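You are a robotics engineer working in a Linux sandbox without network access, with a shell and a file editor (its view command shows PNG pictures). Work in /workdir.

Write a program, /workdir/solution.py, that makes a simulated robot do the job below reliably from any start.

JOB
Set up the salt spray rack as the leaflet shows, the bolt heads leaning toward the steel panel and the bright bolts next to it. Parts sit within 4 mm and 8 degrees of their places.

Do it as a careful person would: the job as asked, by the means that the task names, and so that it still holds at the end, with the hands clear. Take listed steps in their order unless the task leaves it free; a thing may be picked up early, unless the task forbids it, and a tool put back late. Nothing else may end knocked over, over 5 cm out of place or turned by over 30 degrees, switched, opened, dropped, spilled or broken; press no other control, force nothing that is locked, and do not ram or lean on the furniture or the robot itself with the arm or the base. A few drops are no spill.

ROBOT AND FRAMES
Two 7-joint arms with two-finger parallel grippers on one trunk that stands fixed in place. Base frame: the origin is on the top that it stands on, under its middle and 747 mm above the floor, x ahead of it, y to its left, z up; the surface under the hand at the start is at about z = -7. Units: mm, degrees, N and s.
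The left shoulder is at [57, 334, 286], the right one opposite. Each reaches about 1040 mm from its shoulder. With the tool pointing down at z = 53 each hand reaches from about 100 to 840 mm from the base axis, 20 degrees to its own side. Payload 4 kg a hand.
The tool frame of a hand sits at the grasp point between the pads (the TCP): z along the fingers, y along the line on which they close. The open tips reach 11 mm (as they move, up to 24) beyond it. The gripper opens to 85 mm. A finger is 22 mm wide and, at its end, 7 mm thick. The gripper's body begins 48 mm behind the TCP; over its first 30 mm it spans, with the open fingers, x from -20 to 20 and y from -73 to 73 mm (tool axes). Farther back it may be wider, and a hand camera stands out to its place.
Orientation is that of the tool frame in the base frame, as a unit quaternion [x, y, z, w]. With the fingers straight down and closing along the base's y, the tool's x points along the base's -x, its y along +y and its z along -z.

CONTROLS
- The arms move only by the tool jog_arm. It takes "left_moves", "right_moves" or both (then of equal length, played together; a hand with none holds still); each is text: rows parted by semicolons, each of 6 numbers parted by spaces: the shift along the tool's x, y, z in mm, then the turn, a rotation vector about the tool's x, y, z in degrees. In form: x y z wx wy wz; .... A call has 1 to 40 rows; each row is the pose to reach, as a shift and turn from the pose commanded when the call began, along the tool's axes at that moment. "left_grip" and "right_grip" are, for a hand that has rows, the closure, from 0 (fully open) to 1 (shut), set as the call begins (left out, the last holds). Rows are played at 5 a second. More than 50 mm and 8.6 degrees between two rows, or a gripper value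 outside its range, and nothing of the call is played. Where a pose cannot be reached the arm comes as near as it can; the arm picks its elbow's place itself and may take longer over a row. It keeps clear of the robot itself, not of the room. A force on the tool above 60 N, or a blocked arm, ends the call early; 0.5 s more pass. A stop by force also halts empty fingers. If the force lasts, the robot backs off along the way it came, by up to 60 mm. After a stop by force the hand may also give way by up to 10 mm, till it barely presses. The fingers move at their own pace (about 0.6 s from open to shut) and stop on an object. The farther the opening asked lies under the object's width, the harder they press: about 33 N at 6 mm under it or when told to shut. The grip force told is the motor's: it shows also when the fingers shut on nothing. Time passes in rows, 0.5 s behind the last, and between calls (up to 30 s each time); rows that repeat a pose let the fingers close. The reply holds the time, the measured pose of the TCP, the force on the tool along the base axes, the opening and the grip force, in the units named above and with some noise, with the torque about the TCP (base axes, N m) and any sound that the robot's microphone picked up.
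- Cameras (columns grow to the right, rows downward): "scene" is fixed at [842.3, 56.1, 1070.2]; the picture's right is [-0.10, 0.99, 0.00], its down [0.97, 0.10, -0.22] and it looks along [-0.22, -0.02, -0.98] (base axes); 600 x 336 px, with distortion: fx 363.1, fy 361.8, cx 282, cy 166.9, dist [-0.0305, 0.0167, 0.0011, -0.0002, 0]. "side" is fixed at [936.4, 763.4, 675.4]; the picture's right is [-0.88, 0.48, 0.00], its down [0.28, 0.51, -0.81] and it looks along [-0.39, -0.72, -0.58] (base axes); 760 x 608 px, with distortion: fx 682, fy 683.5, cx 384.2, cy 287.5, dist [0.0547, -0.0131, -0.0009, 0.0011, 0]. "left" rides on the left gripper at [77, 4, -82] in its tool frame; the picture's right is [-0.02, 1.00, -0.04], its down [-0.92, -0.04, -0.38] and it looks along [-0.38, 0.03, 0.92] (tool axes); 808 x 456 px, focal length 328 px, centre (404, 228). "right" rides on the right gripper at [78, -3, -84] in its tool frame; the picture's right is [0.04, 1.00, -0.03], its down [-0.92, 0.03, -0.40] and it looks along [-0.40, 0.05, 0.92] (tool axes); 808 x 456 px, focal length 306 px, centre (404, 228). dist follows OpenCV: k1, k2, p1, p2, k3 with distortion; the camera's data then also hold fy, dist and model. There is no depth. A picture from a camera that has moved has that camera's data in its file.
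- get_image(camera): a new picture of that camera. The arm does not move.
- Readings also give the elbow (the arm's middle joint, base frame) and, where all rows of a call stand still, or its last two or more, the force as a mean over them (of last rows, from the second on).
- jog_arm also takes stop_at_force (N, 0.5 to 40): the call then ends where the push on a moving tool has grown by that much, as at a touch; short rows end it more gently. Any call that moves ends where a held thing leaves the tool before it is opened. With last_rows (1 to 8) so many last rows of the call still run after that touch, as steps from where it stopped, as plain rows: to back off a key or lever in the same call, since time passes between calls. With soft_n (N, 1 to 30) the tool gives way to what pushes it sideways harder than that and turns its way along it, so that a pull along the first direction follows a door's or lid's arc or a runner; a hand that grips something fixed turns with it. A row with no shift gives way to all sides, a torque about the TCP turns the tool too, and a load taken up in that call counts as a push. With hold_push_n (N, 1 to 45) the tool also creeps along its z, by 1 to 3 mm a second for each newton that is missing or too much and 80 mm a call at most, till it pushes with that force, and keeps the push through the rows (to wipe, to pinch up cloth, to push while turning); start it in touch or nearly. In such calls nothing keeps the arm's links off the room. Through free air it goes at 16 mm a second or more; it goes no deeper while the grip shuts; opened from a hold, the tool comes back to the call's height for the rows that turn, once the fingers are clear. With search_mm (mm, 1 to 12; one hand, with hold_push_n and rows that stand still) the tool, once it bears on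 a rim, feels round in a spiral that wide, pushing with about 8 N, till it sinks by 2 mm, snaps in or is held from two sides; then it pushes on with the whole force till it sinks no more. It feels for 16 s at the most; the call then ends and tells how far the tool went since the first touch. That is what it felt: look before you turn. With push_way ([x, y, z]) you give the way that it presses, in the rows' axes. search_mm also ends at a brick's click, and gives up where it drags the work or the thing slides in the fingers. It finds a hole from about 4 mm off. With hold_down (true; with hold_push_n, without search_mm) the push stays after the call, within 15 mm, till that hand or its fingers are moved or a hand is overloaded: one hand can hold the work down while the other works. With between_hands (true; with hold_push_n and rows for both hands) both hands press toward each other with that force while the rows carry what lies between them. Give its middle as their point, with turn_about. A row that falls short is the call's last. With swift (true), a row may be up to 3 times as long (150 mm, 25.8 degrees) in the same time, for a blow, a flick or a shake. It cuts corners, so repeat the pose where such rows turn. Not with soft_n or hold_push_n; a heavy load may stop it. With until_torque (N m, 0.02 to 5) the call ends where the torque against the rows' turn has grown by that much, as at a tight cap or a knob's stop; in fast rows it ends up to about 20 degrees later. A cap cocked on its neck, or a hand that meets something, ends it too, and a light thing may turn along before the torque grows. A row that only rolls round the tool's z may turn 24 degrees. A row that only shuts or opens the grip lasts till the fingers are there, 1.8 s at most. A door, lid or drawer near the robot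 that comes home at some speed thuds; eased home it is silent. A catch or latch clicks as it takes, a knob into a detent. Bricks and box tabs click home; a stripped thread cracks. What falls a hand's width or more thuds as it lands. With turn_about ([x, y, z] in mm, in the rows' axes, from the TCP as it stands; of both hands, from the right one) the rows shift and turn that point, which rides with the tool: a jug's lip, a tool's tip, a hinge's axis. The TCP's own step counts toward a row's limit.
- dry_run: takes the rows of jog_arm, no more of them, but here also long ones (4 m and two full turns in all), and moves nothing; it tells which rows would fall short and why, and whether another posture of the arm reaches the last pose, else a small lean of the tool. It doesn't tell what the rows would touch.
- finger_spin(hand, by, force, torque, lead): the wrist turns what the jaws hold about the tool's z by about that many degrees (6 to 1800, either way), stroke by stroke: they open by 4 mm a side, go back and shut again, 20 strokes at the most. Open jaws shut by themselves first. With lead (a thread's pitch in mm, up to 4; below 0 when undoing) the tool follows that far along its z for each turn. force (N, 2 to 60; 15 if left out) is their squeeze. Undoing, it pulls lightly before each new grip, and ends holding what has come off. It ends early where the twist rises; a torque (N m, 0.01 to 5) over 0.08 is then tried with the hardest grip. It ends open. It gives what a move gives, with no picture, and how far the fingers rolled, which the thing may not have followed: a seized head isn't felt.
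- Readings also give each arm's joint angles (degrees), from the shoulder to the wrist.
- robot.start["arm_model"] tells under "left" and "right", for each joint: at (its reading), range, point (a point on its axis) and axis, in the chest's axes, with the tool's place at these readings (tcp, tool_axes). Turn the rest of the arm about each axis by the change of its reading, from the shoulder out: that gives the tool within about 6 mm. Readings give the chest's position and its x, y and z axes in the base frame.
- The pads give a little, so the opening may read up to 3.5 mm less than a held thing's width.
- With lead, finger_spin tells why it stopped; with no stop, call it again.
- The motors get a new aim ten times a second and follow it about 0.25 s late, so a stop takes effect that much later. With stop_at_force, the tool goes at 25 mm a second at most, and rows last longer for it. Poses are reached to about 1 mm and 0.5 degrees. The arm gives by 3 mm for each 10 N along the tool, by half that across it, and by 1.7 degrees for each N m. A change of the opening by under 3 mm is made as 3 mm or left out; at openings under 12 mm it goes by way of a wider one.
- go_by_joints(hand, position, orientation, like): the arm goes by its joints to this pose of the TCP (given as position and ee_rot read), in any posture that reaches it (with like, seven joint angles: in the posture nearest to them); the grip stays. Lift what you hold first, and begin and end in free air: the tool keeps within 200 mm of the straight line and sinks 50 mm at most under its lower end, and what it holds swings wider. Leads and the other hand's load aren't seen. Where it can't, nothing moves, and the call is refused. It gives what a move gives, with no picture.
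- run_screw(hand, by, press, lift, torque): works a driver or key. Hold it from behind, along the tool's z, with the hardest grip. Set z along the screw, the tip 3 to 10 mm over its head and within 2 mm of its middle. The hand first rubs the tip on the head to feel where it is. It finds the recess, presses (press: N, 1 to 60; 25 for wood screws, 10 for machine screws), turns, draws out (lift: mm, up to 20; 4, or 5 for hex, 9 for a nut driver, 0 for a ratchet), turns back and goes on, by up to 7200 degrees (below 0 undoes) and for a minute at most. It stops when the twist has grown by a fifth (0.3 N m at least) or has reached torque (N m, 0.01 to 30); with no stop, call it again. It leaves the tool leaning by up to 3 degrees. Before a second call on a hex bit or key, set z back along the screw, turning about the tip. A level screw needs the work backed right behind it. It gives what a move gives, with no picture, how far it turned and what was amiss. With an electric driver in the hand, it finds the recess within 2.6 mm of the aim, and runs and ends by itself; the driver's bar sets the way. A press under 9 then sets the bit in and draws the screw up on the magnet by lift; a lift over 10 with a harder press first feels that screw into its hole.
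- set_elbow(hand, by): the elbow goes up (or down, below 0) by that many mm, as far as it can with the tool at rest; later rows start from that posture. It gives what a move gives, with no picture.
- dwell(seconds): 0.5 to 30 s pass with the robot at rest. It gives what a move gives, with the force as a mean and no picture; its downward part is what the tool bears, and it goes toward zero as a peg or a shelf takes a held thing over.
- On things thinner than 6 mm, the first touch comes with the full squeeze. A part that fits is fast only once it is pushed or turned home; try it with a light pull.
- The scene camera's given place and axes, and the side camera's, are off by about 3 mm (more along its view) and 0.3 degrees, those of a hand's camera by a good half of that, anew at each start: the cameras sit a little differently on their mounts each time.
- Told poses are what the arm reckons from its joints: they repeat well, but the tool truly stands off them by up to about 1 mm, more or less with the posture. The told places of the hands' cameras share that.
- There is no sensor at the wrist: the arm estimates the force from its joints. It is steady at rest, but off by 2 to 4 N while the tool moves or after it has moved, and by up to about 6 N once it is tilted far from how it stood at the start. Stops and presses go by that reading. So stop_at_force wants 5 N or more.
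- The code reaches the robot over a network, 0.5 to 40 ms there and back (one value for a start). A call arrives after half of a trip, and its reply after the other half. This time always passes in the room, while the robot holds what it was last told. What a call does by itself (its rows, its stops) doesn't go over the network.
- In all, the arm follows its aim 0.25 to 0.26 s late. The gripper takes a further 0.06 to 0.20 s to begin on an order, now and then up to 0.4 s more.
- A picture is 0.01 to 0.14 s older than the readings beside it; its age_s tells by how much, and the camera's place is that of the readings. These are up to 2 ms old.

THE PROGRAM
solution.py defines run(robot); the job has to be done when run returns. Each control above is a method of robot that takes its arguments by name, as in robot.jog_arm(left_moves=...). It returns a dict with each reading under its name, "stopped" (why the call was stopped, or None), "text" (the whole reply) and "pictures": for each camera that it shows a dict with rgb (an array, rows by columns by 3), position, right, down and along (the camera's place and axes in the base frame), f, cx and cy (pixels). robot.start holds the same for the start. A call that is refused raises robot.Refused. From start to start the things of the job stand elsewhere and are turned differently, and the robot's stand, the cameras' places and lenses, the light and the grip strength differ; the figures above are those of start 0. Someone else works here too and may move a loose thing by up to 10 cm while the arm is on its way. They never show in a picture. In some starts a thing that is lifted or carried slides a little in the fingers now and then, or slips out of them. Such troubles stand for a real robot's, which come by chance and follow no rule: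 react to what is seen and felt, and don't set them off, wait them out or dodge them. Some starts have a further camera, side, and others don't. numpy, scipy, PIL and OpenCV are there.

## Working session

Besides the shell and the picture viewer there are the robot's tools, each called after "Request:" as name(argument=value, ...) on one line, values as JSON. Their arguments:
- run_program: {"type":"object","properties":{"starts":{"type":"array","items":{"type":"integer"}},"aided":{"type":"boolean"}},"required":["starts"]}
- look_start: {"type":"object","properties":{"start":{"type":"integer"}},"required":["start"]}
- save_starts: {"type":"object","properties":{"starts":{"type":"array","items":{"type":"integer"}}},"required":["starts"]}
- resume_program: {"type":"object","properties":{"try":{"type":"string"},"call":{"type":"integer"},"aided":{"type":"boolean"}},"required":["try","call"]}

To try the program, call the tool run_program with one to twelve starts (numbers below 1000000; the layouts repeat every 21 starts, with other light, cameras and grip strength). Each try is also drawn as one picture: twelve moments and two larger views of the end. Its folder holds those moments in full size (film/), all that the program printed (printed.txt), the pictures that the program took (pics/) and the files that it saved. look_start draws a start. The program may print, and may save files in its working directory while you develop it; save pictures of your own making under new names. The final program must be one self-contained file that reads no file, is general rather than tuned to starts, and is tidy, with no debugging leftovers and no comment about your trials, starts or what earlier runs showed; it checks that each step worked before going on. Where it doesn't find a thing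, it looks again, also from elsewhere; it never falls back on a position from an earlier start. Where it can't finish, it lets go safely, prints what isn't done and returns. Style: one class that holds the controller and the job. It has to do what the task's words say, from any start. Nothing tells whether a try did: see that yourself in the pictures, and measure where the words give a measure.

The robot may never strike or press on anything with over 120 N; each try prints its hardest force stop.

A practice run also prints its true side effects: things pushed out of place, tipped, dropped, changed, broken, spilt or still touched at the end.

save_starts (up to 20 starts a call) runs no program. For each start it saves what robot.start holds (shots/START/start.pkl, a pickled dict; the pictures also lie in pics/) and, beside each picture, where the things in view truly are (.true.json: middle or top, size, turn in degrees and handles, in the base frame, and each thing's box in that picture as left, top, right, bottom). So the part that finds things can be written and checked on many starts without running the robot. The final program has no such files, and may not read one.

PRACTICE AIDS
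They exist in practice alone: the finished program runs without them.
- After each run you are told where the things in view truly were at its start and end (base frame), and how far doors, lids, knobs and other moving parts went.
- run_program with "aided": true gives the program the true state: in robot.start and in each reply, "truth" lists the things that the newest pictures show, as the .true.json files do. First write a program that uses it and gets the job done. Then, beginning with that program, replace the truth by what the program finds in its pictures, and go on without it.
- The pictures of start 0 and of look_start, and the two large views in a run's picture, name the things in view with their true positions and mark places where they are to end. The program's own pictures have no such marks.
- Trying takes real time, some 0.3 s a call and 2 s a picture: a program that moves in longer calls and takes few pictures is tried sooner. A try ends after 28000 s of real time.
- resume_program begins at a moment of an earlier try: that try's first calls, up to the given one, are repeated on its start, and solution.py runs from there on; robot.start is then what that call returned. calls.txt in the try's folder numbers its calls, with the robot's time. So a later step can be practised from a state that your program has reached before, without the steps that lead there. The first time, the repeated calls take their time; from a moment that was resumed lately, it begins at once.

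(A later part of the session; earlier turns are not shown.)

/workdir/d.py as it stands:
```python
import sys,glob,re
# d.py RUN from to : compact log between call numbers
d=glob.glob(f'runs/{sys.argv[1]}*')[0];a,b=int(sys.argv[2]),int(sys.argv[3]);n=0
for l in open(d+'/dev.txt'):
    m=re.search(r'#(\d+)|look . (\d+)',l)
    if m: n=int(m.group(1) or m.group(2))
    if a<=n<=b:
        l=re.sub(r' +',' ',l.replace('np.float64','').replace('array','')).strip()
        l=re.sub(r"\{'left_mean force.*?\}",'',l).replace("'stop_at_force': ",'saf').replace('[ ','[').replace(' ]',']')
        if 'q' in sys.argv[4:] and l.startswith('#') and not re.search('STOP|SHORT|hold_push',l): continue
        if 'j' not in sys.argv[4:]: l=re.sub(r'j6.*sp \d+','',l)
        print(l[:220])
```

```bash
cd /workdir && cat src/h_control.py
```

```text
# ---------------------------------------------------------------- the robot at work

TOUCH = 8.0
SLIDE = 1.8
SHOVE = 30.0
FREE_AIR = 320.0
MAX_SETBACKS, MAX_KNOCKS = 12, 3


class RackBuilder:
    """Drives the arms, keeps a model of the bench up to date and puts the rack together."""

    def __init__(self, robot):
        self.robot = robot
        self.state = dict(robot.start)
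        self.aim = {hand: self.reading(hand) for hand in HANDS}
        self.aim_checks = {hand: 1 for hand in HANDS}
        self.true_to_told = {hand: np.eye(4) for hand in HANDS}
        self.fixed_cameras = [name for name in robot.start["pictures"] if name not in HANDS]
        self.brackets, self.mounts, self.greys = {}, {}, {}
        self.kit, self.base_on_kit, self.scale = np.eye(4), np.eye(4), USUAL_SCALE
        self.fixtures, self.keep_out = [], []
        self.posts = [(robot_posts(), np.eye(4))]
        self.kinds, self.parts = {}, []
        self.load, self.errand = None, []
        self.last_seen = []
        self.setbacks, self.knocks = Counter(), 0

    # ------------------------------------------------------------ moving

    def reading(self, hand):
        pose = shift(*self.state[hand + "_position"])
        pose[:3, :3] = Rotation.from_quat(self.state[hand + "_ee_rot"]).as_matrix()
        return pose

    def opening(self, hand):
        return float(np.clip(self.state[hand + "_grip_width"], 0, FULL_WIDTH))

    def roll(self, hand):
        return self.state[hand + "_joint angles"][6]

    def tool(self, hand):
        return inverse(self.true_to_told[hand]) @ self.aim[hand]

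    def jog(self, hand, goals, **options):
        """One call that moves a hand through poses as the arm tells them; true if it got there."""
        rows = [to_step(inverse(self.aim[hand]) @ goal) for goal in goals]
        options[hand + "_moves"] = "; ".join(" ".join(f"{value:.3f}" for value in row) for row in rows)
        try:
            self.state.update(self.robot.jog_arm(**options))
        except self.robot.Refused:
            return False
        miss = to_step(inverse(goals[-1]) @ self.reading(hand))
        arrived = not self.state["stopped"] and length(miss[:3]) < 5 and length(miss[3:]) < 2.5
        # Rows count from the commanded pose, which the readings give only on average and in free air.
        known = arrived and "hold_push_n" not in options
        self.aim_checks[hand] = min(self.aim_checks[hand] + 1, 6) if known else 1
        share = 0 if known and "stop_at_force" in options else 1 / self.aim_checks[hand]
        self.aim[hand] = goals[-1] @ to_pose(share * miss)
        logmove(self, hand, rows, miss, options)  #dev
        return arrived

    def play(self, hand, path, width=None, **options):
        if width is not None:
            options[hand + "_grip"] = float(np.clip(1 - width / FULL_WIDTH, 0, 1))
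        path = lines_through(self.aim[hand], [self.true_to_told[hand] @ pose for pose in path], ROW_SHIFT + 4)
        return all(self.jog(hand, path[first:first + 20], **options) for first in range(0, len(path), 20))

    def move(self, hand, goal, pace=ROW_SHIFT, **options):
        return self.play(hand, line(self.tool(hand), goal, pace) + [goal], **options)

    def set_opening(self, hand, width):
        self.play(hand, [self.tool(hand)] * 3, width)

    def holds(self, hand):
        return self.load is not None and self.load.hand == hand

    def hand_body(self, hand):
        return gripper(round(self.opening(hand))), self.tool(hand)

    def bodies(self, without=()):
        """Everything known on the bench, as shapes with their poses: first the ground, the base and the holders."""
        absent = {*map(id, without), id(self.load and self.load.part)}
        parts = [(part.kind.shape, part.pose) for part in self.parts if id(part) not in absent]
        return self.fixtures + self.posts + self.keep_out + parts

    def route(self, hand, goal, width):
        """Up, across at the lowest height that clears everything, and down."""
        start, bodies = self.tool(hand), self.bodies()
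        known = self.parts and not any(map(self.missing, STEPS)) and min(map(self.floor_under, (start, goal))) >= 0
        if length((goal - start)[:2, 3]) > 80 and (self.knocks or not known):
            bodies.append(blanket(100 + 80 * self.knocks))
        routes = []
        for height in np.arange(min(start[2, 3], goal[2, 3], 400), 460, 15):
            ends = [shift(z=max(height - pose[2, 3], 0)) @ pose for pose in (start, goal)]
            across = [eased(hand, pose) for pose in ends[:1] + sweep(hand, *ends, self.roll(hand))]
            fine = lines_through(across[0], across, 25)
            gap = room(hand, fine, max(width or 0, self.opening(hand)), bodies, 20)
            if self.holds(hand):
                carried = np.vstack([apply(tool @ self.load.grip, self.load.part.kind.shape.skin) for tool in fine])
                gap = min(gap, distances(carried, bodies, 20).min())
            routes.append((gap, ends, across))
            if gap >= 20:
                break
        _, ends, across = max(routes, key=lambda route: route[0])
        return [eased(hand, pose) for pose in line(start, ends[0], 25) + across[1:] + line(ends[1], goal, 25)] + [goal]

    def travel(self, hand, goal, width=None):
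        """Takes a hand to a pose, once the other is out of the way unless that one holds a part."""
        if not self.holds(OTHER[hand]):
            self.park(OTHER[hand])
        return self.reach(hand, goal, width)

    def reach(self, hand, goal, width=None):
        """Follows a route; an arm that falls short tries again from a better posture."""
        for attempt in range(3):
            if attempt or not self.load:
                self.raise_elbow(hand)
                if attempt == 2 or self.faces_away(hand):
                    self.unwind(hand)
            if self.play(hand, self.route(hand, goal, width), width):
                return True
            if self.state["stopped"]:
                self.knocks += not self.holds(hand) or self.still_holding()
            if self.state["stopped"] or "other arm" in self.state["text"]:
                return False
        return False

    def repose(self, control, hand, **arguments):
        try:
            self.state.update(control(hand=hand, **arguments))
        except self.robot.Refused:
            return
        log('   REPOSE', hand, arguments.get('by'), to_step(inverse(self.aim[hand]) @ self.reading(hand)), self.state[hand + "_joint angles"], posture(hand, self.reading(hand)).elbow[2] - self.state[hand + "_elbow"][2])  #dev
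        self.aim[hand], self.aim_checks[hand] = self.reading(hand), 1

    def raise_elbow(self, hand):
        """The plans count on the elbow being on top, but it sinks as the wrist rolls."""
        sag = posture(hand, self.reading(hand)).elbow[2] - self.state[hand + "_elbow"][2]
        if sag > 15:
            self.repose(self.robot.set_elbow, hand, by=float(sag))

    def faces_away(self, hand):
        """Whether the shoulder is turned away from the wrist; the arm then soon meets the end of its first joint."""
        x, y, _ = posture(hand, self.reading(hand)).wrist - shoulder(hand)
        return angle(turn(z=-SIDE[hand] * self.state[hand + "_joint angles"][0])[:2, 0], np.array([x, y])) > 100

    def unwind(self, hand):
        """Frees an arm that is caught at its joints' ends by going, high up, to its parking posture."""
        goal = shift(z=90) @ parking(hand)
        self.move(hand, eased(hand, shift(z=(goal - self.tool(hand))[2, 3]) @ self.tool(hand)), stop_at_force=20)
        if self.tool(hand)[2, 3] < FREE_AIR and not self.state["stopped"]:
            self.play(hand, self.route(hand, goal, None))
        if self.tool(hand)[2, 3] >= FREE_AIR:
            self.repose(self.robot.go_by_joints, hand, position=goal[:3, 3].tolist(),
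                        orientation=Rotation.from_matrix(goal[:3, :3]).as_quat().tolist(), like=PARKED_JOINTS)

    def park(self, hand):
        if length((self.tool(hand) - parking(hand))[:3, 3]) > 30:
            self.reach(hand, parking(hand))

    # ------------------------------------------------------------ seeing

    def take_view(self, camera, picture=None):
        view = make_view(picture or self.robot.get_image(camera=camera)["pictures"][camera])
        if camera not in self.brackets:
            self.brackets[camera] = inverse(self.reading(camera)) @ view.pose if camera in HANDS else np.eye(4)
            self.mounts[camera], self.greys[camera] = self.brackets[camera], tint(np.full(3, 140.0))
        view.camera, view.grey, view.told = camera, self.greys[camera], view.pose @ inverse(self.brackets[camera])
        view.carrier, view.pose = view.told, view.told @ self.mounts[camera]
        hands = [self.hand_body(hand) for hand in HANDS if hand != camera and not self.holds(hand)]
        if camera in HANDS:
            hands.append((gripper(round(self.opening(camera))).fingers, view.carrier))
        view.clear[silhouette(view, hands, 3)] = 0
        view.number = self.robot.count  #dev
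        return view

    def look(self, hand):
        """A picture from a hand, with the arm's small error taken out by the kit's own edges."""
        def arm_error():
            return fit(self.fixtures, view.told, [1.2] * 3 + [0.05] * 3, [view], others, (7, 5, 3, 2, 2))

        view = self.take_view(hand)
        others = self.bodies()[len(self.fixtures):] + [self.hand_body(OTHER[hand])]
        if self.load:
            others.append((self.load.part.kind.shape, self.tool(self.load.hand) @ self.load.grip))
        if self.parts:
            self.follow_base(view, others)
        found = arm_error()
        doubtful = found.counts.sum() > 150 and (found.match < 0.68 or length(found.step[:3]) > SLIDE)
        if self.parts and doubtful and self.follow_kit(view, others, found.match - 0.02):
            found = arm_error()
        self.true_to_told[hand] = found.motion
        view.carrier = inverse(found.motion) @ view.told
        view.pose = view.carrier @ self.mounts[hand]
        logview(self, view, found)  #dev
        return view

    def go_to_see(self, target, earlier=(), hands=HANDS, distance=300, side=Z):
        """Points a hand's camera at a place, from about a side but not as in earlier views; gives that hand."""
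        options, bodies = [], self.bodies()
        holder = [body for hand in HANDS if self.holds(hand)
                  for body in (self.hand_body(hand), arm_body(hand, self.tool(hand)))]
        for tilt, bearing, back in product((8, 20, 32, 45, 58), range(0, 360, 30), (0, 60)):
            ray = (turn(z=bearing) @ turn(y=tilt))[:3, 2]
            eye = target + (distance + back) * ray
            novelty = min([angle(ray, view.pose[:3, 3] - target) for view in earlier], default=90)
            poor = max(38 - novelty, 0) / 10 + (angle(ray, side) / 45) ** 2 + back / 80
            poor += 3 * hidden([target + 60 * ray], eye, bodies + holder, 5)[0]
            for hand, yaw in product(hands, range(0, 360, 30)):
                tool = turn(z=yaw) @ FINGERS_DOWN
                tool = turn(*swing(tool[:3, :3] @ GAZE, -ray)) @ tool
                tool = placed(tool, eye - tool[:3, :3] @ self.mounts[hand][:3, 3])
                way = to_step(inverse(self.tool(hand)) @ tool)
                options.append((poor + strain(hand, tool) + length(way[:3]) / 1000 + length(way[3:]) / 300, hand, tool))
        for cost, hand, tool in sorted(options, key=lambda option: option[0]):
            if cost < np.inf and clears(hand, [tool], bodies, 25) and clears(hand, [tool], holder, 60):
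                if clears(hand, sweep(hand, self.tool(hand), tool, self.roll(hand))[::2], holder, 25):
                    return hand if self.travel(hand, tool, FULL_WIDTH) else None
        return None

    def views_of(self, target, count=2, hands=HANDS, **manner):
        views = []
        for _ in range(count):
            hand = self.go_to_see(target, views, hands, **manner) or self.go_to_see(target, views, **manner)
            views += [self.look(hand)] if hand else []
        return views

    # ------------------------------------------------------------ finding the kit

    def on_base(self, pose):
        """A pose on the rack's base at its nominal size, in the robot's frame."""
        return self.kit @ self.base_on_kit @ placed(pose, pose[:3, 3] * self.scale)

    def spot(self, x, y, z=20.0):
        return apply(self.kit, np.multiply((x, y, z), self.scale))

    def floor_under(self, pose):
        return floor_level(*(inverse(self.kit) @ pose)[:2, 3] / self.scale)

    def place_kit(self, kit, scale):
        self.kit, self.scale = kit, scale
        self.fixtures = [(finish(ground_shape(), scale), kit), (finish(base_shape(), scale), kit @ self.base_on_kit),
                         (finish(holders_shape(), scale), kit)]

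    def carry_along(self, motion, floor):
        """Moves the parts, and the places that a hand is bound for, that are over a floor which has slid."""
        for rider in self.parts + self.errand:
            if self.floor_under(rider.pose) >= floor:
                rider.pose = motion @ rider.pose

    def follow_base(self, view, others):
        """Checks whether the base has slid on the mat."""
        ground, base, holders = self.fixtures
        mat = fit([ground, holders], view.told, [3] * 3 + [0.1] * 3, [view], others + [base], (7, 5, 3, 2, 2))
        view, others = altered(view, pose=inverse(mat.motion) @ view.pose), others + [holders]
        unmoved = fit([base], base[1], [0.01] * 6, [view], others, [2])
        if min(mat.counts[0], unmoved.counts[0]) > 100 and unmoved.match < 0.6 < mat.match:
            found = fit_slide([base], view, others)
            log('   base?', found.step, found.match, unmoved.match)  #dev
            if found.match > max(unmoved.match + 0.2, 0.6) and length(found.step * (1, 1, 0, 0, 0, 2)) > SLIDE:
                self.carry_along(found.motion, BASE_LEVEL)
                self.base_on_kit = inverse(self.kit) @ found.motion @ base[1]
                self.place_kit(self.kit, self.scale)
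                log('  BASE MOVED', to_step(self.base_on_kit))  #dev

    def follow_kit(self, view, others, to_beat):
        """Checks whether the mat has slid on the table; true if so."""
        found = fit_slide(self.fixtures, view, others)
        log('   kit?', found.step, found.match, to_beat)  #dev
        if found.match < max(to_beat, 0.6) or length((found.motion @ view.told - view.told)[:3, 3]) < SLIDE:
            return False
        self.carry_along(found.motion, 0)
        self.place_kit(found.motion @ self.kit, self.scale)
        log('  KIT MOVED', found.step)  #dev
        return True

    def calibrate(self, views, reaches):
        """Fits the kit and the cameras to pictures; true if the kit's edges are then where they belong."""
        for hand in HANDS:
            self.mounts[hand] = fit_mount(self.brackets[hand], self.state[hand + "_grip_width"],
                                          [view for view in views if view.camera == hand])
        self.mounts.update({camera: np.eye(4) for camera in self.fixed_cameras})
        for view in views:
            view.carrier, view.pose = view.told, view.told @ self.mounts[view.camera]
        self.place_kit(*adjust(self.kit, self.scale, self.mounts, views, reaches))
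        match = fit(self.fixtures, self.kit, [0.1] * 6, views, reaches=[2]).match
        log('kit', to_step(self.kit), self.scale, match)  #dev
        return match > 0.3

    def balance_colours(self, views):
        base = np.array([self.spot(x, y, BASE_LEVEL) for x in range(-60, 80, 6) for y in range(-140, 141, 6)])
        for camera in {view.camera for view in views}:
            seen = [sample(view.rgb, pixels)[sample(view.clear, pixels) > 0]
                    for view in views if view.camera == camera for pixels in [project(view, base)]]
            if sum(map(len, seen)):
                self.greys[camera][:] = np.median(tint(np.vstack(seen)), axis=0)

    def find_kit(self):
        """Finds the kit and gives pictures of the whole bench, or none if the kit isn't seen."""
        views = [self.take_view(camera, picture) for camera, picture in self.robot.start["pictures"].items()]
        for ahead in (450, 300, 600):
            self.kit, self.scale = find_mat(views), USUAL_SCALE
            if self.calibrate(views, (14, 12, 10, 8, 6, 4, 3, 2)):
                self.keep_out = [(finish(leaflet_space()), self.kit)]
                for hand, (x, y, count) in product(HANDS, ((60, 70, 1), (170, 300, 2), (-30, 370, 2))):
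                    views += self.views_of(self.spot(x, y * SIDE[hand]), count, [hand])
                if self.calibrate(views, (8, 6, 4, 3, 2, 2)):
                    self.balance_colours(views)
                    return views
            self.keep_out = [blanket(270)]
            for hand in HANDS:
                views += self.views_of(np.array([ahead, 200 * SIDE[hand], 0]), 1, [hand], distance=450)
        return []

    # ------------------------------------------------------------ finding the parts

    def bench(self):
        """A grid of points on whatever a part could lie on."""
        x, y = np.meshgrid(np.arange(-400, 340, 4), np.arange(-660, 660, 4), indexing="ij")
        return apply(self.kit, np.dstack([x, y, floor_level(x, y)]) * self.scale)

    def is_real(self, kind, found, known):
        """Whether a fit is good enough, lies inside nothing but a holder or a seat, and isn't the leaflet's print."""
        core = apply(found.pose, [point for _, point in kind.probes])
        held = any(length((found.pose - place)[:3, 3]) < 8 and angle(found.pose[:3, 2], place[:3, 2]) < 15
                   for place in self.places_for(kind))
        decoys = self.posts + [(part.kind.shape, part.pose) for part in self.parts if part.kind.name == "leaflet"]
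        free = np.mean(distances(core, known, 9) < -1) < 0.2 and np.median(distances(core, decoys, 10)) >= 10
        return found.quality > FAIR_MATCH and (held or free)

    def places_for(self, kind):
        seats = [self.seat_pose(*seat) for seat in self.open_seats() if seat[0] == kind.name]
        return seats + [self.kit @ home for home in kind.homes]

    def detect(self, kind, count, views):
        """Fits of up to so many parts of a kind, besides those already known."""
        known, found = self.bodies(), []
        views = [unexplained(view, known) for view in views]
        core = np.array([point for _, point in kind.probes])

        def starts():
            yield from [(place, 0) for place in self.places_for(kind)]
            poses = likely_poses(kind, colour_evidence(views, kind, known[1:2], known[2:]), self.bench(), self.kit)
            if kind.name == "leaflet":
                poses = [pose for pose in poses if length(pose[:3, 3] - self.spot(-250, 0)) < 220]
            yield from [(pose, 0) for pose in poses[:7 + 3 * count]]
            yield from [(each.pose, SHAKES) for each in sorted(tried, key=lambda each: -each.quality)[:count + 2]]
            yield from [(pose, SHAKES) for pose in poses[:count + 1]]

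        tried = []
        for start, shakes in starts():
            result = fit_loose(kind, start, views, known, shakes)
            tried.append(result)
            if result.quality > 0.28: log('   cand', kind.name, apply(inverse(self.kit) @ result.pose, kind.middle).round(), 'tilt', round(angle(result.pose[:3, 2], Z)), result.match, result.counts.sum(), shakes, result.quality, self.is_real(kind, result, known))  #dev
            rivals = [np.mean(distances(apply(result.pose, core), [(kind.shape, each.pose)], 9) < 3) > 0.2
                      for each in found]
            to_beat = max([each.quality for each, rival in zip(found, rivals) if rival], default=0)
            if result.quality > to_beat and self.is_real(kind, result, known):
                found = [each for each, rival in zip(found, rivals) if not rival] + [result]
            if sum(each.quality > SURE_MATCH for each in found) >= count:
                break
        return [each.pose for each in sorted(found, key=lambda each: -each.quality)[:count]]

    def missing(self, name):
        return len(STEPS.get(name, [0])) - sum(part.kind.name == name for part in self.parts)

    def find_parts(self, views):
        """Adds the missing parts that the views show, and gives those of them that lie about."""
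        strays = []
        for name, kind in self.kinds.items():
            for pose in self.detect(kind, self.missing(name), views) if self.missing(name) else ():
                part = Record(kind=kind, pose=pose, seat=None, failures=[], mouth_known=False)
                self.parts.append(part)
                if name in STEPS and not self.claim_seat(part):
                    strays.append(part)
        log('  missing', {name: self.missing(name) for name in self.kinds if self.missing(name)})  #dev
        return strays

    def confirm(self, part):
        """Takes a close look at a part that was found lying about, and gives the views."""
        kind, known = part.kind, self.bodies(without=[part])
        views = self.views_of(apply(part.pose, kind.middle), distance=200)
        found = views and fit_loose(kind, part.pose, [unexplained(view, known) for view in views], known, SHAKES)
        if found: log('   confirm', kind.name, apart(kind, part.pose, found.pose), found.match, found.counts, found.quality, 'tilt', angle(found.pose[:3, 2], Z))  #dev
        if found and self.is_real(kind, found, known):
            part.pose = found.pose
            self.claim_seat(part)
        else:
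            self.forget(part)
        return views

    def settled(self, kind, pose):
        """The pose put exactly on the floor or in the holder where it nearly rests, if it does."""
        local = inverse(self.kit) @ pose
        up = max((twin[:3, :3] @ rest[2, :3] for rest in kind.rests for twin in kind.twins), key=local[2, :3].dot)
        tilt, pivot = swing(local[:3, :3] @ up, Z), apply(local, kind.top if up[2] > 0.99 else kind.middle)
        local = shift(*pivot) @ turn(*tilt) @ shift(*-pivot) @ local
        floors = [home[2, 3] for home in kind.homes if length((home - local)[:2, 3]) < 5 and up[2] > 0.99]
        floors.append(floor_level(*pivot[:2] / self.scale) * self.scale)
        rise = floors[0] - apply(local, kind.shape.corners)[:, 2].min()
        if length(tilt) < (10 if up[2] > 0.99 else 2.5) and abs(rise) < 3.5:
            return self.kit @ shift(z=rise) @ local
        return None

    def follow(self, part, views):
        """Refines a part's pose from close views; false if it isn't where it was or hasn't its colour."""
        def fit_from(start):
            pose, slack = self.settled(kind, start), (2, 2, 0.2, 0.15, 0.15, 6)
            if pose is None:
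                pose, slack = start, (2, 2, 1, 2, 2, 6)
            return fit([(kind.close_up, pose)], shift(*apply(pose, kind.middle)), slack, views, others, (7, 5, 3, 2, 2))

        kind, others, views = part.kind, self.bodies(without=[part]), suited(views, part.kind, part.pose)
        found = fit_from(part.pose)
        for rival in (fit_from(part.pose @ reversal) for reversal in kind.reversals):
            if rival.match > found.match + 0.03:
                log('   REVERSED')  #dev
                found = rival
        colour = colour_match(kind, found.pose, views, others) if len(views) > 1 else 1
        log('   follow', kind.name, found.step, found.match, found.hits, found.counts, colour)  #dev
        if found.hits[-1] < FAIR_MATCH * found.counts[-1] or found.match < FAIR_MATCH or colour < 0.5:
            return False
        part.pose = found.pose
        return True

    def forget(self, part):
        self.parts = [each for each in self.parts if each is not part]

    def lose(self, part):
        """Forgets where a part is, and notes where to look for it."""
        log('  LOST', part.kind.name, apply(inverse(self.kit) @ part.pose, part.kind.middle).round(), part.seat, self.robot.count)  #dev
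        self.forget(part)
        self.last_seen.append(apply(part.pose, part.kind.middle) * (1, 1, 0) + 40 * Z)

    def review(self, views):
        """Gives up every part that the views show clearly not to be where it was."""
        for part in [part for part in self.parts if part.kind.name in STEPS]:
            kind, others = part.kind, self.bodies(without=[part])
            middle = apply(part.pose, kind.middle)
            near = [view for view in suited(views, kind, part.pose) if length(view.pose[:3, 3] - middle) < 400]
            if near:
                found = fit([(kind.shape, part.pose)], shift(*middle), (2, 2, 1, 2, 2, 6), near, others, (4, 3, 2))
                if found.counts.sum() > 40 and found.match < 0.5: log('   review', kind.name, part.seat, found.match, found.counts)  #dev
                if found.counts.sum() > 40 and found.match < 0.27:
                    self.lose(part)

    def search(self, spots, name=None):
        """Looks at places, one after the other, till the parts of a kind (or all) are found."""
        views, close_ups = [], []
        for spot in spots:
            fresh = self.views_of(spot)
            self.review(fresh)
            views = views[-6:] + fresh
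            overviews = [self.take_view(camera) for camera in self.fixed_cameras]
            for _ in range(2 if fresh else 0):
                strays = self.find_parts(views + overviews + close_ups)
                close_ups = (close_ups + [view for part in strays for view in self.confirm(part)])[-6:]
                if not strays:
                    break
            if not any(self.missing(each) for each in ([name] if name else STEPS)):
                break
        self.last_seen = []

    def search_bench(self, name=None):
        places = ((-20, 40), (190, 100), (60, 260), (190, 420), (-20, 520), (-150, 330))
        self.search([self.spot(x, y * SIDE[hand]) for hand in HANDS for x, y in places], name)

    def find_mouth(self, tube):
        """Looks into both ends of a lying tube and turns its pose so that the open one is its top."""
        flips = np.eye(4), shift(*tube.kind.top) @ turn(y=180)
        views = [self.views_of(apply(end, tube.kind.top), 1, distance=170, side=end[:3, 2] + 0.3 * Z)
                 for end in (tube.pose @ flip for flip in flips)]
        if any(views) and self.follow(tube, sum(views, [])):
            scores = [sum(openness(tube.pose @ flip, self.scale, view) for view in seen)
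                      for flip, seen in zip(flips, views)]
            log('   mouth', np.round(scores, 3))  #dev
            tube.pose, tube.mouth_known = tube.pose @ flips[np.argmax(scores)], True
        else:
            self.lose(tube)
```

```bash
cd /workdir && cat src/e_kinds.py src/c_parts.py && cat ed.py
```

```text
# ---------------------------------------------------------------- what each kind of part is like

STEPS = {"plate": (1, -1), "bar": (-1, 1), "black bolt": (1, 0, -1), "bright bolt": (1, 0, -1), "panel": (0,),
         "tube": (1, -1), "funnel": (1, -1)}
UPRIGHT = [np.eye(4)]
ACROSS = turn(z=90) @ FINGERS_DOWN


def spins(step):
    return [turn(z=yaw) for yaw in range(0, 360, step)]


def lying(*tilts, span=360, step=10):
    return [turn(z=yaw) @ tilt for tilt in tilts for yaw in range(0, span, step)]


def probes(colour, starts, ends, pitch):
    return [(colour, point) for point in lines(np.array(starts, float), np.array(ends, float), pitch).edges[:, :3]]


def resting(kind, rest):
    """A part turned as given, lying on the plane z = 0 with its middle over the origin."""
    return shift(*-apply(rest, kind.middle)[:2], -apply(rest, kind.shape.corners)[:, 2].min()) @ rest


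def part_kinds(scale):
    """The kinds of parts at the kit's size.

    probes: points inside the part, with the colour seen there; homes: its holders on the mat;
    rests: the ways that it may be found standing or lying; lays: the ways that it may be set down on the mat;
    perches: further places to set it down on;
    alike: poses that colours can't tell apart; reversals: those of them that only a close look can;
    twins: turns that leave it the same;
    entry: how deep it goes into its seat; drop: how far above its seat it may be let go;
    taps: how far along its y it is tried at its seat; mirrors: faces whose colour tells nothing;
    wobble: how much it may shift and turn in the fingers, in the tool's axes.
    """
    def at(x=0.0, y=0.0, z=0.0):
        return shift(x * scale, y * scale, z * scale)

    def grasps(spot, width, depths, pitches, cost=0.0, heel=0.0, plays=(12.0, 6.0)):
        """Tool poses with the tips a depth past a spot, pitched either way about the line on which they close."""
        tip = fingertip(width * scale)
        return [Record(tool=spot @ turn(y=pitch) @ shift(heel * np.sign(pitch), 0, depth - tip), width=width * scale,
                       plays=plays, cost=cost + min(abs(pitch) / 45, 1.3) ** 2 + 0.4 * rank)
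                for pitch in sorted({*pitches, *(-pitch for pitch in pitches)}) for rank, depth in enumerate(depths)]

    def kind(name, shape, points, close_up=None, entry=0.0, **traits):
        shape = finish(shape, scale, pitch=8)
        usual = dict(homes=[], lays=[], perches=[], alike=UPRIGHT, reversals=[], twins=UPRIGHT, grasps=[], mirrors=[],
                     taps=[0], wobble=(4, 0.6, 4, 1.5, 7, 1))
        return Record(name=name, shape=shape, close_up=finish(close_up, scale) if close_up else shape,
                      probes=[(colour, point * scale) for colour, point in points], entry=entry * scale,
                      middle=(shape.low.min(axis=0) + shape.high.max(axis=0)) / 2, top=shape.high[:, 2].max() * Z,
                      **{**usual, **traits})

    slope, toppling, slants, leaning = turn(y=SLOPE), turn(y=33), (0, 15, 30, 45), lying(turn(y=45), step=20)
    leaflet = kind(
        "leaflet", moved(leaflet_shape(), np.eye(4), 1 / scale),
        probes("white", *[[(x, y, 132 - 1.37 * x) for x in (85, 40, -20)] for y in (-225, 225)], 50),
        rests=[turn(z=yaw) for yaw in range(-16, 17, 2)])
    plate = kind(
        "plate", plate_shape(), probes("white", *[[(x, 0, z) for z in (20, 45, 68)] for x in (-60, 60)], 24),
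        homes=[at(-5, y, 3) for y in (215, -215)], rests=lying(turn(x=90), turn(x=60)) + lying(np.eye(4), span=180),
        lays=lying(turn(x=90), step=45), twins=spins(180), entry=14, drop=1,
        grasps=grasps(at(z=78) @ FINGERS_DOWN, 12, [14], slants)
        + grasps(at(z=85) @ ACROSS, 45, [4], (40, 55), 2, -9.5, plays=[5.0])
        + grasps(at(z=85) @ ACROSS, 45, [4], [90], 2, plays=[5.0]))
    bar = kind(
        "bar", bar_shape(), probes("orange", [(0, -105, 0)], [(0, 105, 0)], 15),
        rests=lying(inverse(slope), span=180), twins=[np.eye(4), turn(y=180)],
        lays=lying(inverse(slope), span=180, step=15) + lying(toppling, step=15),
        perches=[at(165.1, y, z) @ spin @ tilt for y in (115, -115) for spin in spins(180)
                 for z, tilt in ((16.6, np.eye(4)), (19.3, toppling))],
        alike=[slip @ slope @ spin @ inverse(slope) for spin in spins(180)
               for slip in (np.eye(4), at(y=48), at(y=-48), turn(y=25), turn(y=-25), turn(y=90))],
        reversals=[slope @ turn(z=180) @ inverse(slope)], entry=16, drop=2, wobble=(4, 0.8, 4, 5, 7, 1),
        grasps=[grasp for roll, width in ((0, 32), (10, 34), (20, 35), (-10, 34), (-20, 35), (-30, 35), (-38, 34))
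                for spot in [turn(y=SLOPE + roll) @ spin @ ACROSS for spin in spins(180)]
                for grasp in grasps(spot, width, [8, 5, 2, 0, -2.2], (0, 10, 25), (roll / 25) ** 2)]
        + [grasp for y, roll, spin in product((58, -58), (0, -20), spins(180))
           for grasp in grasps(at(y=y) @ turn(y=SLOPE + roll) @ spin @ ACROSS, 32 - roll / 7, [5, 2], (0, 22, 45), 5)]
        + [grasp for spin in spins(180)
           for grasp in grasps(turn(y=SLOPE + 90) @ spin @ ACROSS, 13.3, [-5, -8], (0, 10, 25), 3)])
    bolts = [kind(
        name, bolt_shape(colour == "shiny"), probes(colour, [(0, 0, 0), (0, 0, 44)], [(0, 0, 44), (0, 0, 52)], 5),
        homes=[at(145.1, y + hole, 3) for y in (320, -320) for hole in (-42.3, 0, 42.3)],
        rests=UPRIGHT + lying(turn(y=86)) + leaning, lays=lying(turn(y=86), step=45), twins=spins(60),
        entry=45, drop=16,
        alike=[flip @ spin for flip in (np.eye(4), at(z=52.6) @ turn(y=180)) for spin in spins(20)[:3]],
        mirrors=[finish(cone(10.5, 52.6, 10.5, 53.6), scale)],
        grasps=grasps(at(z=48.7) @ ACROSS, 18, [3.5], slants + (60,))
        + grasps(at(z=48.7) @ FINGERS_DOWN, 20.6, [5], (35, 50, 65, 86), 1, -7)
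        + grasps(at(z=26.3) @ turn(z=90) @ turn(x=90), 52.6, [4, 2], (0, 1, 9), 3, -6, plays=[9.0])
        + [grasp for z, roll in product((30, 12), (ACROSS, FINGERS_DOWN))
           for grasp in grasps(at(z=z) @ roll, 11.5, [4], (61, 86, 111), 2, plays=(12.0, 5.0))])
        for name, colour in (("black bolt", "dark"), ("bright bolt", "shiny"))]
    panel = kind(
        "panel", panel_shape(), probes("white", *[[(0, y, z) for y in (-18, 18)] for z in (0, 80)], 16),
        homes=[at(*apply(PANEL_STAND, 6.4 * Z)) @ inverse(slope)], rests=lying(turn(y=80), turn(y=50)),
        twins=[flip @ spin for flip in (np.eye(4), at(z=80) @ turn(y=180)) for spin in spins(180)],
        entry=13.5, drop=1, taps=(0, 1, -1, 1.8, -1.8, 0.5, -0.5), wobble=(4, 0.2, 4, 0.2, 7, 0.2),
        grasps=grasps(at(z=70) @ ACROSS, 1.5, [12], slants))
    tube = kind(
        "tube", tube_shape(), probes("shiny", level(polygon(9, 3), 0), level(polygon(9, 3), 100), 16),
        homes=[at(75, y) for y in (275, -275)], rests=UPRIGHT + lying(turn(y=90), span=180) + leaning,
        lays=UPRIGHT + lying(turn(y=90), step=45), twins=spins(15), entry=14, drop=2,
        grasps=grasps(at(z=84) @ ACROSS, 30, [10, 5], slants + (60, 75))
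        + grasps(at(z=50) @ ACROSS, 30, [8, 4], (75, 90, 105, 120), 1))
    funnel = kind(
        "funnel", funnel_shape(), probes("red", [(0, 0, 2)], [(0, 0, 28)], 5)
        + probes("white", level(polygon(6, 6), 45), level(polygon(48, 6), 110), 35), hollow_funnel_shape(),
        homes=[at(0, y, 4.4) for y in (350, -350)], rests=UPRIGHT + lying(turn(y=70), turn(y=35)),
        lays=UPRIGHT + lying(turn(y=70), step=45), twins=spins(15), entry=15, drop=3, wobble=(4, 2, 4, 4, 7, 8),
        grasps=grasps(at(y=46.4, z=101.7) @ turn(x=-30.7) @ FINGERS_DOWN, 8, [17], (0, 20, 35), plays=[14.0])
        + grasps(at(z=20) @ ACROSS, 33.6, [7], (70, 85, 100), 2))
    return {each.name: each for each in (leaflet, plate, panel, funnel, bar, tube, *bolts)}


# ---------------------------------------------------------------- the kit, at its nominal size
# Kit frame: origin on the mat between the slots, x toward the panel's holder, y along the bars.

USUAL_SCALE = 0.96
SLOPE = 20.0
MAT = rectangle(-79.3, 219.3, -419.7, 419.7)
BASE = rectangle(-70, 108, -150, 150)
TABLE_LEVEL, BASE_LEVEL = -8.0, 17.8
PANEL_CLIP = shift(94.9, 0, BASE_LEVEL) @ turn(y=-SLOPE)
PANEL_STAND = shift(112.1, 205, 1.5) @ turn(y=-SLOPE)


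def panel_holder(height):
    mouth = lines(level([(-3, -28), (3, -28)], height), level([(-3, 28), (3, 28)], height), 4)
    return union(prism(rectangle(-8, 8, -30, 30), -4, height, 4), mouth)


def ring(outer, inner, height):
    return union(cone(outer, 0, outer, height), circle(outer, 0), circle(outer, height), circle(inner, height))


def base_shape():
    slots = [moved(loop(rectangle(-55.35, 55.35, -6.3, 6.3), BASE_LEVEL), shift(y=y)) for y in (85, -85)]
    sockets = [circle(15.55, BASE_LEVEL - 0.5, 0, y) for y in (127, -127)]
    return union(prism(BASE, 0, BASE_LEVEL, 6), moved(panel_holder(22), PANEL_CLIP), *slots, *sockets)


def holders_shape():
    label = block(rectangle(193, 215.5, -408.5, -308), -1, 0.1)
    pieces = [label, moved(panel_holder(20), PANEL_STAND)]
    for side in (1, -1):
        holes = [circle(6.4, 23.7, 0, y) for y in (-42.3, 0, 42.3)]
        pieces += [moved(prism(rectangle(-63, 63, -14, 14), 0, 13.6, 6), shift(-5, 215 * side)),
                   moved(union(prism(rectangle(-14.1, 14.1, -62, 62), 0, 23.7, 6), *holes), shift(145.1, 320 * side)),
                   moved(ring(21, 15.5, 11.6), shift(75, 275 * side)),
                   moved(ring(20, 13.15, 19.6), shift(0, 350 * side))]
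        pieces += [moved(prism(rectangle(-15, 15, -4, 4), 0, 9.7, 5), shift(165.1, y * side)) for y in (26, 204)]
    return union(*pieces)


def ground_shape():
    table = block(rectangle(-900, 900, -900, 900), -60, TABLE_LEVEL)
    return union(block(MAT, TABLE_LEVEL, 0), loop(MAT, 0, 12), table)


def floor_level(x, y):
    """The height of whatever a loose part would lie on: table, mat or base."""
    z = np.full(np.shape(x), TABLE_LEVEL)
    for ((x0, y0), _, (x1, y1), _), height in ((MAT, 0), (BASE, BASE_LEVEL)):
        z = np.where((x0 < x) & (x < x1) & (y0 < y) & (y < y1), height, z)
    return z


def plate_shape():
    teeth = [[(a, 71.8), (a, 86.5), (a + 1.5, 88), (b - 1.5, 88), (b, 86.5), (b, 71.8)]
             for a, b in ((-55, -37.5), (-22.5, 22.5), (37.5, 55))]
    outline = [(-55, 0)] + sum(teeth, [])[1:-1] + [(55, 0)]
    solids = [block(face, -6, 6) for face in teeth + [rectangle(-55, 55, 0, 71.8), rectangle(-22.5, 22.5, 0, 80)]]
    return moved(union(frame(outline, -6, 6), *solids), turn(x=90))


def bar_shape():
    holes = [circle(6.5, z, 0, y) for y in (-48, 0, 48) for z in (-6.65, 6.65)]
    body = union(prism(rectangle(-16.1, 16.1, -78, 78), -6.65, 6.65, 4), *holes)
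    tenons = [prism(rectangle(-6.85, 6.85, 78 * side, 99.8 * side), -6.85, 6.85) for side in (1, -1)]
    return union(moved(body, turn(y=SLOPE)), *tenons)


def bolt_shape(shiny):
    head = moved(prism(polygon(9.85, 6), 45, 52.6, 2.5), turn(z=30))
    end = circle(3.5, 0) if shiny else circle(5.75, 2.6)
    return union(cone(5.75, 2.6, 5.75, 45), cone(3.5, 0, 5.65, 2.6), end, head)


def tube_shape():
    return union(cone(15, 0, 15, 99.6), circle(15, 0), circle(15, 99.6), circle(13.6, 99.6))


def funnel_shape():
    profile = [(11.8, 0), (12.65, 1.5), (12.65, 15), (16.8, 15), (16.8, 27.8), (5.2, 27.8), (50.2, 100), (50.2, 105.8)]
    walls = [cone(*a, *b) for a, b in zip(profile, profile[1:]) if a[1] < b[1]]
    return union(*walls, *[circle(*corner) for corner in profile[:1] + profile[3:]])


def hollow_funnel_shape():
    """The funnel with an open bowl, so that its throat can be seen."""
    solid = funnel_shape()
    section = np.array([(3.8, 0, 27.8), (5.2, 0, 27.8), (50.2, 0, 100), (48.8, 0, 100)])
    stave = piece([np.vstack([section, apply(turn(z=18), section)])])
    return union(piece(solid.solids[:3], solid.edges, solid.rounds), circle(4.45, 29.5), circle(48.4, 105.5),
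                 *[moved(stave, turn(z=yaw)) for yaw in range(0, 360, 18)])


def panel_shape():
    sheet = rectangle(-25.2, 25.2, 0, 80)
    solids = block(sheet, -0.1, 0.1), block(rectangle(-23, 23, 2, 78), -0.2, 0.2)
    return moved(union(*solids, loop(sheet, 0)), turn(z=90) @ turn(x=90))


def leaflet_shape():
    return moved(prism([(96.5, 0), (-55, 262), (-96.5, 0)], -210, 210, 12), turn(x=90))


def leaflet_space():
    """Where the leaflet may stand behind the kit."""
    return moved(block([(-115, -8), (-310, 262), (-380, 262), (-380, -8)], -330, 330), turn(x=90))


def blanket(height):
    """A body over the whole table that stands for things whose places aren't known."""
    return finish(block(rectangle(-900, 1200, -1200, 1200), 0, height)), np.eye(4)


def robot_posts():
    """The trunk and the two columns that carry the arms, in the base frame."""
    column = union(cone(62, 0, 62, 360), block(rectangle(-65, 65, -65, 65), -10, 15))
    trunk = union(cone(55, -10, 55, 80), cone(35, 80, 35, 400))
    return finish(union(trunk, *[moved(column, shift(60, y)) for y in (330, -330)]))


# ---------------------------------------------------------------- the gripper, in the tool frame

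FULL_WIDTH = 85.0
GAZE = unit(np.array([-0.2, 0.0, 0.98]))


def fingertip(width):
    """How far the tips reach beyond the TCP at an opening."""
    return np.sqrt(55 ** 2 - (width / 2 - 6.5) ** 2) - 30.5


@lru_cache(maxsize=None)
def gripper(width):
    half, tip = width / 2, fingertip(width)
    back = [(half + out, tip - up) for out, up in ((2, 5), (8, 5), (14, 15), (14, 46), (2, 46))]
    link = [(half + out, tip - up) for out, up in ((2, 38), (16, 38), (33, 46), (33, 58))] + [(66, -95), (10, -95)]
    upright = turn(z=90) @ turn(x=90)
    finger = union(block(rectangle(-11, 11, half, half + 7.5), tip - 37.5, tip),
                   moved(block(back, -8, 8), upright), moved(block(link, -20, 20), upright))
    fingers = finish(union(finger, moved(finger, turn(z=180))), pitch=6)
    body = finish(union(block(rectangle(-32, 32, -44, 44), -142, -68), cone(47, -360, 47, -135),
                        block(rectangle(40, 95, -25, 25), -115, -70), block(rectangle(40, 95, -48, 48), -175, -140),
                        block(rectangle(-70, -30, -25, 25), -140, -95)), pitch=16)
    whole = finish(union(fingers, body))
    whole.skin, whole.fingers = np.vstack([fingers.skin, body.skin]), fingers
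    whole.margin = np.clip(0.12 * (tip - 15 - whole.skin[:, 2]), 0, 20)
    return whole


def pad_marks(width):
    """Edges of the open pads that the hand's own camera sees sharply."""
    starts = [(11, 1.59, -25), (11, 6.81, -25), (11, 2, 8.49), (11, 2, -25.73), (-6, 0, 11.36), (-10.57, 0, -15)]
    ends = [(11, 1.59, 4), (11, 6.81, -10), (11, 6, 8.49), (11, 6, -25.73), (6, 0, 11.36), (-10.57, 0, 4)]
    marks = [lines((starts + Y * width / 2) * (1, side, 1), (ends + Y * width / 2) * (1, side, 1), 1.5)
             for side in (1, -1)]
    return finish(union(*marks, block(rectangle(-32, 32, -44, 44), -142, -68)))
def sub(f,*pairs):
    f='/workdir/src/'+f+'.py';s=open(f).read()
    for a,b in zip(pairs[::2],pairs[1::2]):
        assert s.count(a)==1,(f,a,s.count(a)); s=s.replace(a,b)
    open(f,'w').write(s)
def put(f,name,text):
    """replace a def (top-level or method) by text"""
    import re
    f='/workdir/src/'+f+'.py';s=open(f).read()
    m=re.search(r'^( *)def '+name+r'\(',s,re.M);ind=len(m.group(1))
    e=re.compile(r'\n+(?= {0,%d}\S)'%ind).search(s,m.end());e=e.start()+1 if e else len(s)
    open(f,'w').write(s[:m.start()]+text.strip('\n')+'\n'+s[e:] if text else s[:m.start()]+s[e:].lstrip('\n'))
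```

```bash
cd /workdir && python3 d.py 027_start87 60 112 | cut -c1-230
```

```text
#60 l n3 d [-0. 0. 0.] miss [-0.1 0. -0.3 0.1 0.3 0.2] F [0.5, 0.5, -0.3] w 24.1  
#61 l n6 d [-0. -0. -60.] miss [0.6 0.5 -0.4 0.1 0.2 0.2] F [0.0, 2.1, -2.9] w 24.1 
look l 62 [1.4 -0. -0.2] [523] [602.]
follow plate [0.47 0.47 0.08 0.29 -0.43 -0.4] 0.851 [172] [197.] 1
SEATED ('plate', -1) [0.16 0.25 0.08] 0.5 62
== bar -1 62 ('left', 'costs', ([0.64, 0.29, 0.]), 'short', 0, 'lean', [6, 0])
#63 l n17 d [186.3 -206.6 46.] miss [0.4 0.4 -0. -0.1 0. -0.1] F [-0.4, 0.8, -1.5] w 46.1  
look l 64 [1. 0.6 0.1] [181] [215.]
follow bar [0.01 0.03 0.2 0.16 -0.78 0.04] 0.883 [189] [209.] 1
#65 l n4 d [1.2 -51.5 39.9] miss [0.5 -0.2 -0.2 -0.2 -0. -0.1] F [-0.6, 0.3, 0.1] w 46.1 
look l 66 [1. 0.8 -0.1] [149] [181.]
follow bar [0.1 0.05 0.37 0.1 -0.03 -0.01] 0.441 [187 21] [210. 257.] 1
LOST bar [146. 117. 15.] None 66
#67 l n4 d [0. -0. -30.] miss [-0.2 0.1 -0.1 -0.1 -0. -0.1] F [0.0, 1.1, -2.1] w 46.1 
#68 l n7 d [-36.6 1.3 -154.8] miss [0.1 0.1 -0.2 0.1 0.2 -0.] F [-0.8, 2.3, -0.9] w 84.7  
look l 69 [1.3 0.8 -0.] [645] [813.]
#70 l n16 d [-94.1 -40.9 37.8] miss [-0.1 -0.1 -0.7 0. -0.1 0.2] F [0.5, -0.7, -0.8] w 84.7  
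look l 71 [1.5 -0.9 -0.2] [695] [824.]
cand bar [142. 147. 12.] tilt 8 0.797 997.0 0 0.779 True
missing {}
#74 l n7 d [-6.2 -49.6 136.2] miss [0.1 -0.2 -0.1 -0.3 0.1 -0.1] F [-0.7, 0.3, -1.4] w 84.7  
look l 75 [1.4 -0.4 -0.3] [529] [621.]
#76 l n12 d [69.7 -15.2 0.] miss [-0.3 -0.1 0.3 -0.1 0. 0.] F [0.4, 2.1, -1.8] w 84.7  
look l 77 [0.9 -0.1 -0.1] [734] [899.]
confirm bar 0.545 0.854 [270. 260.] 0.823 tilt 6.893
missing {}
== bar -1 77 ('left', 'costs', ([0.16, 0.42, 0.03]), 'short', 0, 'lean', [4, 10])
#78 l n20 d [33.2 36.4 18.6] miss [0.4 0.5 0.6 -0.1 0.1 -0.1] F [0.8, 0.2, 0.3] w 44.7 
#79 l n3 d [0.6 -2.2 1.5] miss [-0.3 -0.1 -0.3 0. -0. -0.] F [0.1, 1.0, -0.9] w 44.7  
look l 80 [-0.5 -0.2 0.3] [267] [319.]
follow bar [0.57 -0.52 0.51 0.04 0.24 -0.02] 0.917 [166] [176.] 1
#81 l n4 d [0.9 49.9 39.5] miss [-0.2 0.2 0. -0.1 -0. -0.1] F [0.7, -0.2, -0.1] w 44.7 
look l 82 [0.5 -0.7 -0.6] [186] [218.]
follow bar [-0.48 0.6 -0.99 -0.16 0.52 0.04] 0.837 [145 235] [176. 273.] 1
#83 l n1 d [0.4 -0.6 5.2] miss [-0.4 0.1 -0.3 -0.1 -0. -0.1] F [-0.4, 0.0, 0.1] w 44.7 
#84 l n7 d [0.1 -0. 25.1] miss [-0.8 0.2 0.2 -0.1 -0. -0.1] F [1.1, -0.3, -1.1] w 44.7  {saf10.0}
#85 l n3 d [0. 0. -0.] miss [-0.8 0.2 0. -0.1 -0. -0.1] F [0.8, -0.3, -1.1] w 32.5  
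gripped 32.464 32.5
#86 l n9 d [-0. -4.9 -27.6] miss [0.1 0.1 0.1 -0.1 -0. -0.] F [1.9, -0.8, -4.2] w 32.5 
#87 l n20 d [81.9 133.4 -99.] miss [0. -0.2 -0.1 0.2 0. 0.3] F [2.8, 1.1, -2.2] w 32.5 
#88 l n9 d [-63.6 -8.8 16.6] miss [-0.2 0.1 0.2 -0. -0. 0.3] F [-1.1, 1.5, -2.0] w 32.5 
look l 89 [0.2 0.9 -0.3] [143] [185.]
grip [-0.14 0.15 0.18 1.04 0.36 0.33] 0.845 [195.]
#90 l n3 d [0.7 3.2 18.1] miss [-0.6 -0.2 0.3 -0.1 -0. -0.1] F [1.2, 1.6, -2.0] w 32.5  {saf12.0}
look l 91 [0. 1. -0.9] [107] [147.]
grip [-0.13 0.12 0.15 0.65 0.26 0.21] 0.865 [195.]
#92 l n2 d [-0.1 0.4 1.4] miss [-0.3 -0.3 0.1 0.1 0.1 -0.] F [0.9, 2.0, -1.2] w 32.5 
#93 l n12 d [0.1 3.4 20.] miss [-0.8 -1.6 -10. 0.2 -0. -0.] F [0.6, 1.9, -0.2] w 31.9  {saf8.0} STOP stopped in row 9 (left hand): the force on the tool changed by as much as was asked; the commanded pose now lies on the
down 10.092 entry 15.277 short 0.0
#94 l n6 d [-0.1 -4.2 -24.6] miss [0.9 -0.3 0.6 -0.3 -0.2 0.2] F [2.6, 0.6, -4.9] w 30.7 
#95 l n2 d [0.2 -0.8 -5.4] miss [-0.1 0.1 0.6 0. -0.2 0.2] F [0.4, 0.9, -6.3] w 30.7  {saf12.0}
#96 r n15 d [420.7 -65.7 103.1] miss [0.2 -0.7 -0.5 -0. -0.2 0.1] F [-2.1, -2.8, -3.2] w 85.3  
look l 97 [0.2 0.9 -0.4] [147] [188.]
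look r 98 [0.3 -0. -0.5] [493] [586.]
grip [0.49 0.27 -0.62 -11.65 -15.06 -0.88] 0.79 [143. 224.] SLID
#99 r n15 d [-116.4 116.4 -406.8] miss [0.2 -0. 0.9 0.3 0.1 -0.1] F [0.0, -1.0, -0.1] w 85.3  
#100 l n8 d [-4.2 2.6 2.] miss [-0.2 -0.3 -0.2 -0.2 0.2 -0.1] F [0.8, 0.3, -2.8] w 30.7 
#101 r n15 d [420.6 -65.9 102.3] miss [-0.7 -0.5 -0.4 -0.1 -0.2 0.2] F [-3.1, -2.6, -3.4] w 85.3  
look l 102 [0.5 0.6 -0.4] [140] [163.]
look r 103 [0.5 -0.1 -0.7] [423] [513.]
grip [-0.07 -0.05 0.22 0.19 -0.01 0.02] 0.849 [143. 164.]
#104 l n3 d [-4.2 6.4 16.2] miss [0.1 -0.3 -0.2 -0. 0.2 -0.2] F [1.3, 0.1, -2.1] w 30.7  {saf12.0}
look l 105 [0.3 1. -0.4] [132] [141.]
look r 106 [0.4 -0.3 -0.6] [389] [466.]
grip [-0.07 0.03 0.09 0.03 -0.04 -0.06] 0.792 [143. 160.]
#107 l n2 d [-0.6 1.1 1.8] miss [0.1 -0.5 0.3 -0. 0.1 -0.2] F [2.4, -0.4, -1.2] w 30.7 
#108 l n12 d [-5. 7.3 18.2] miss [1.5 -3.5 -9.8 0.1 0.2 -0.8] F [1.2, 0.4, -2.0] w 30.7  {saf8.0} STOP stopped in row 10 (left hand): the force on the tool changed by as much as was asked; the commanded pose now lies on 
down 10.483 entry 15.277 short 0.0
#109 l n2 d [0. -0. -0.] miss [-1.3 -1.2 5.6 -0.7 -0.5 -0.9] F [0.8, 0.6, -1.8] w 30.4  {'hold_push_n': 10, 'search_mm': 3} STOP stopped in row 2 (left hand): it sank and bears again, or is held from two sides; the comma
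SEARCHED 5.478
#110 l n6 d [6.2 -8.5 -22.7] miss [-0.1 0.3 0.2 0.1 -0.2 0.1] F [0.9, 3.0, -3.1] w 30.4 
#111 l n2 d [3.5 -0.8 -9.7] miss [0.3 -0.1 -0.2 0. -0.2 0.2] F [-0.9, 0.7, -3.4] w 30.4  {saf12.0}
look l 112 [0.6 0.8 -0.2] [147] [162.]
```

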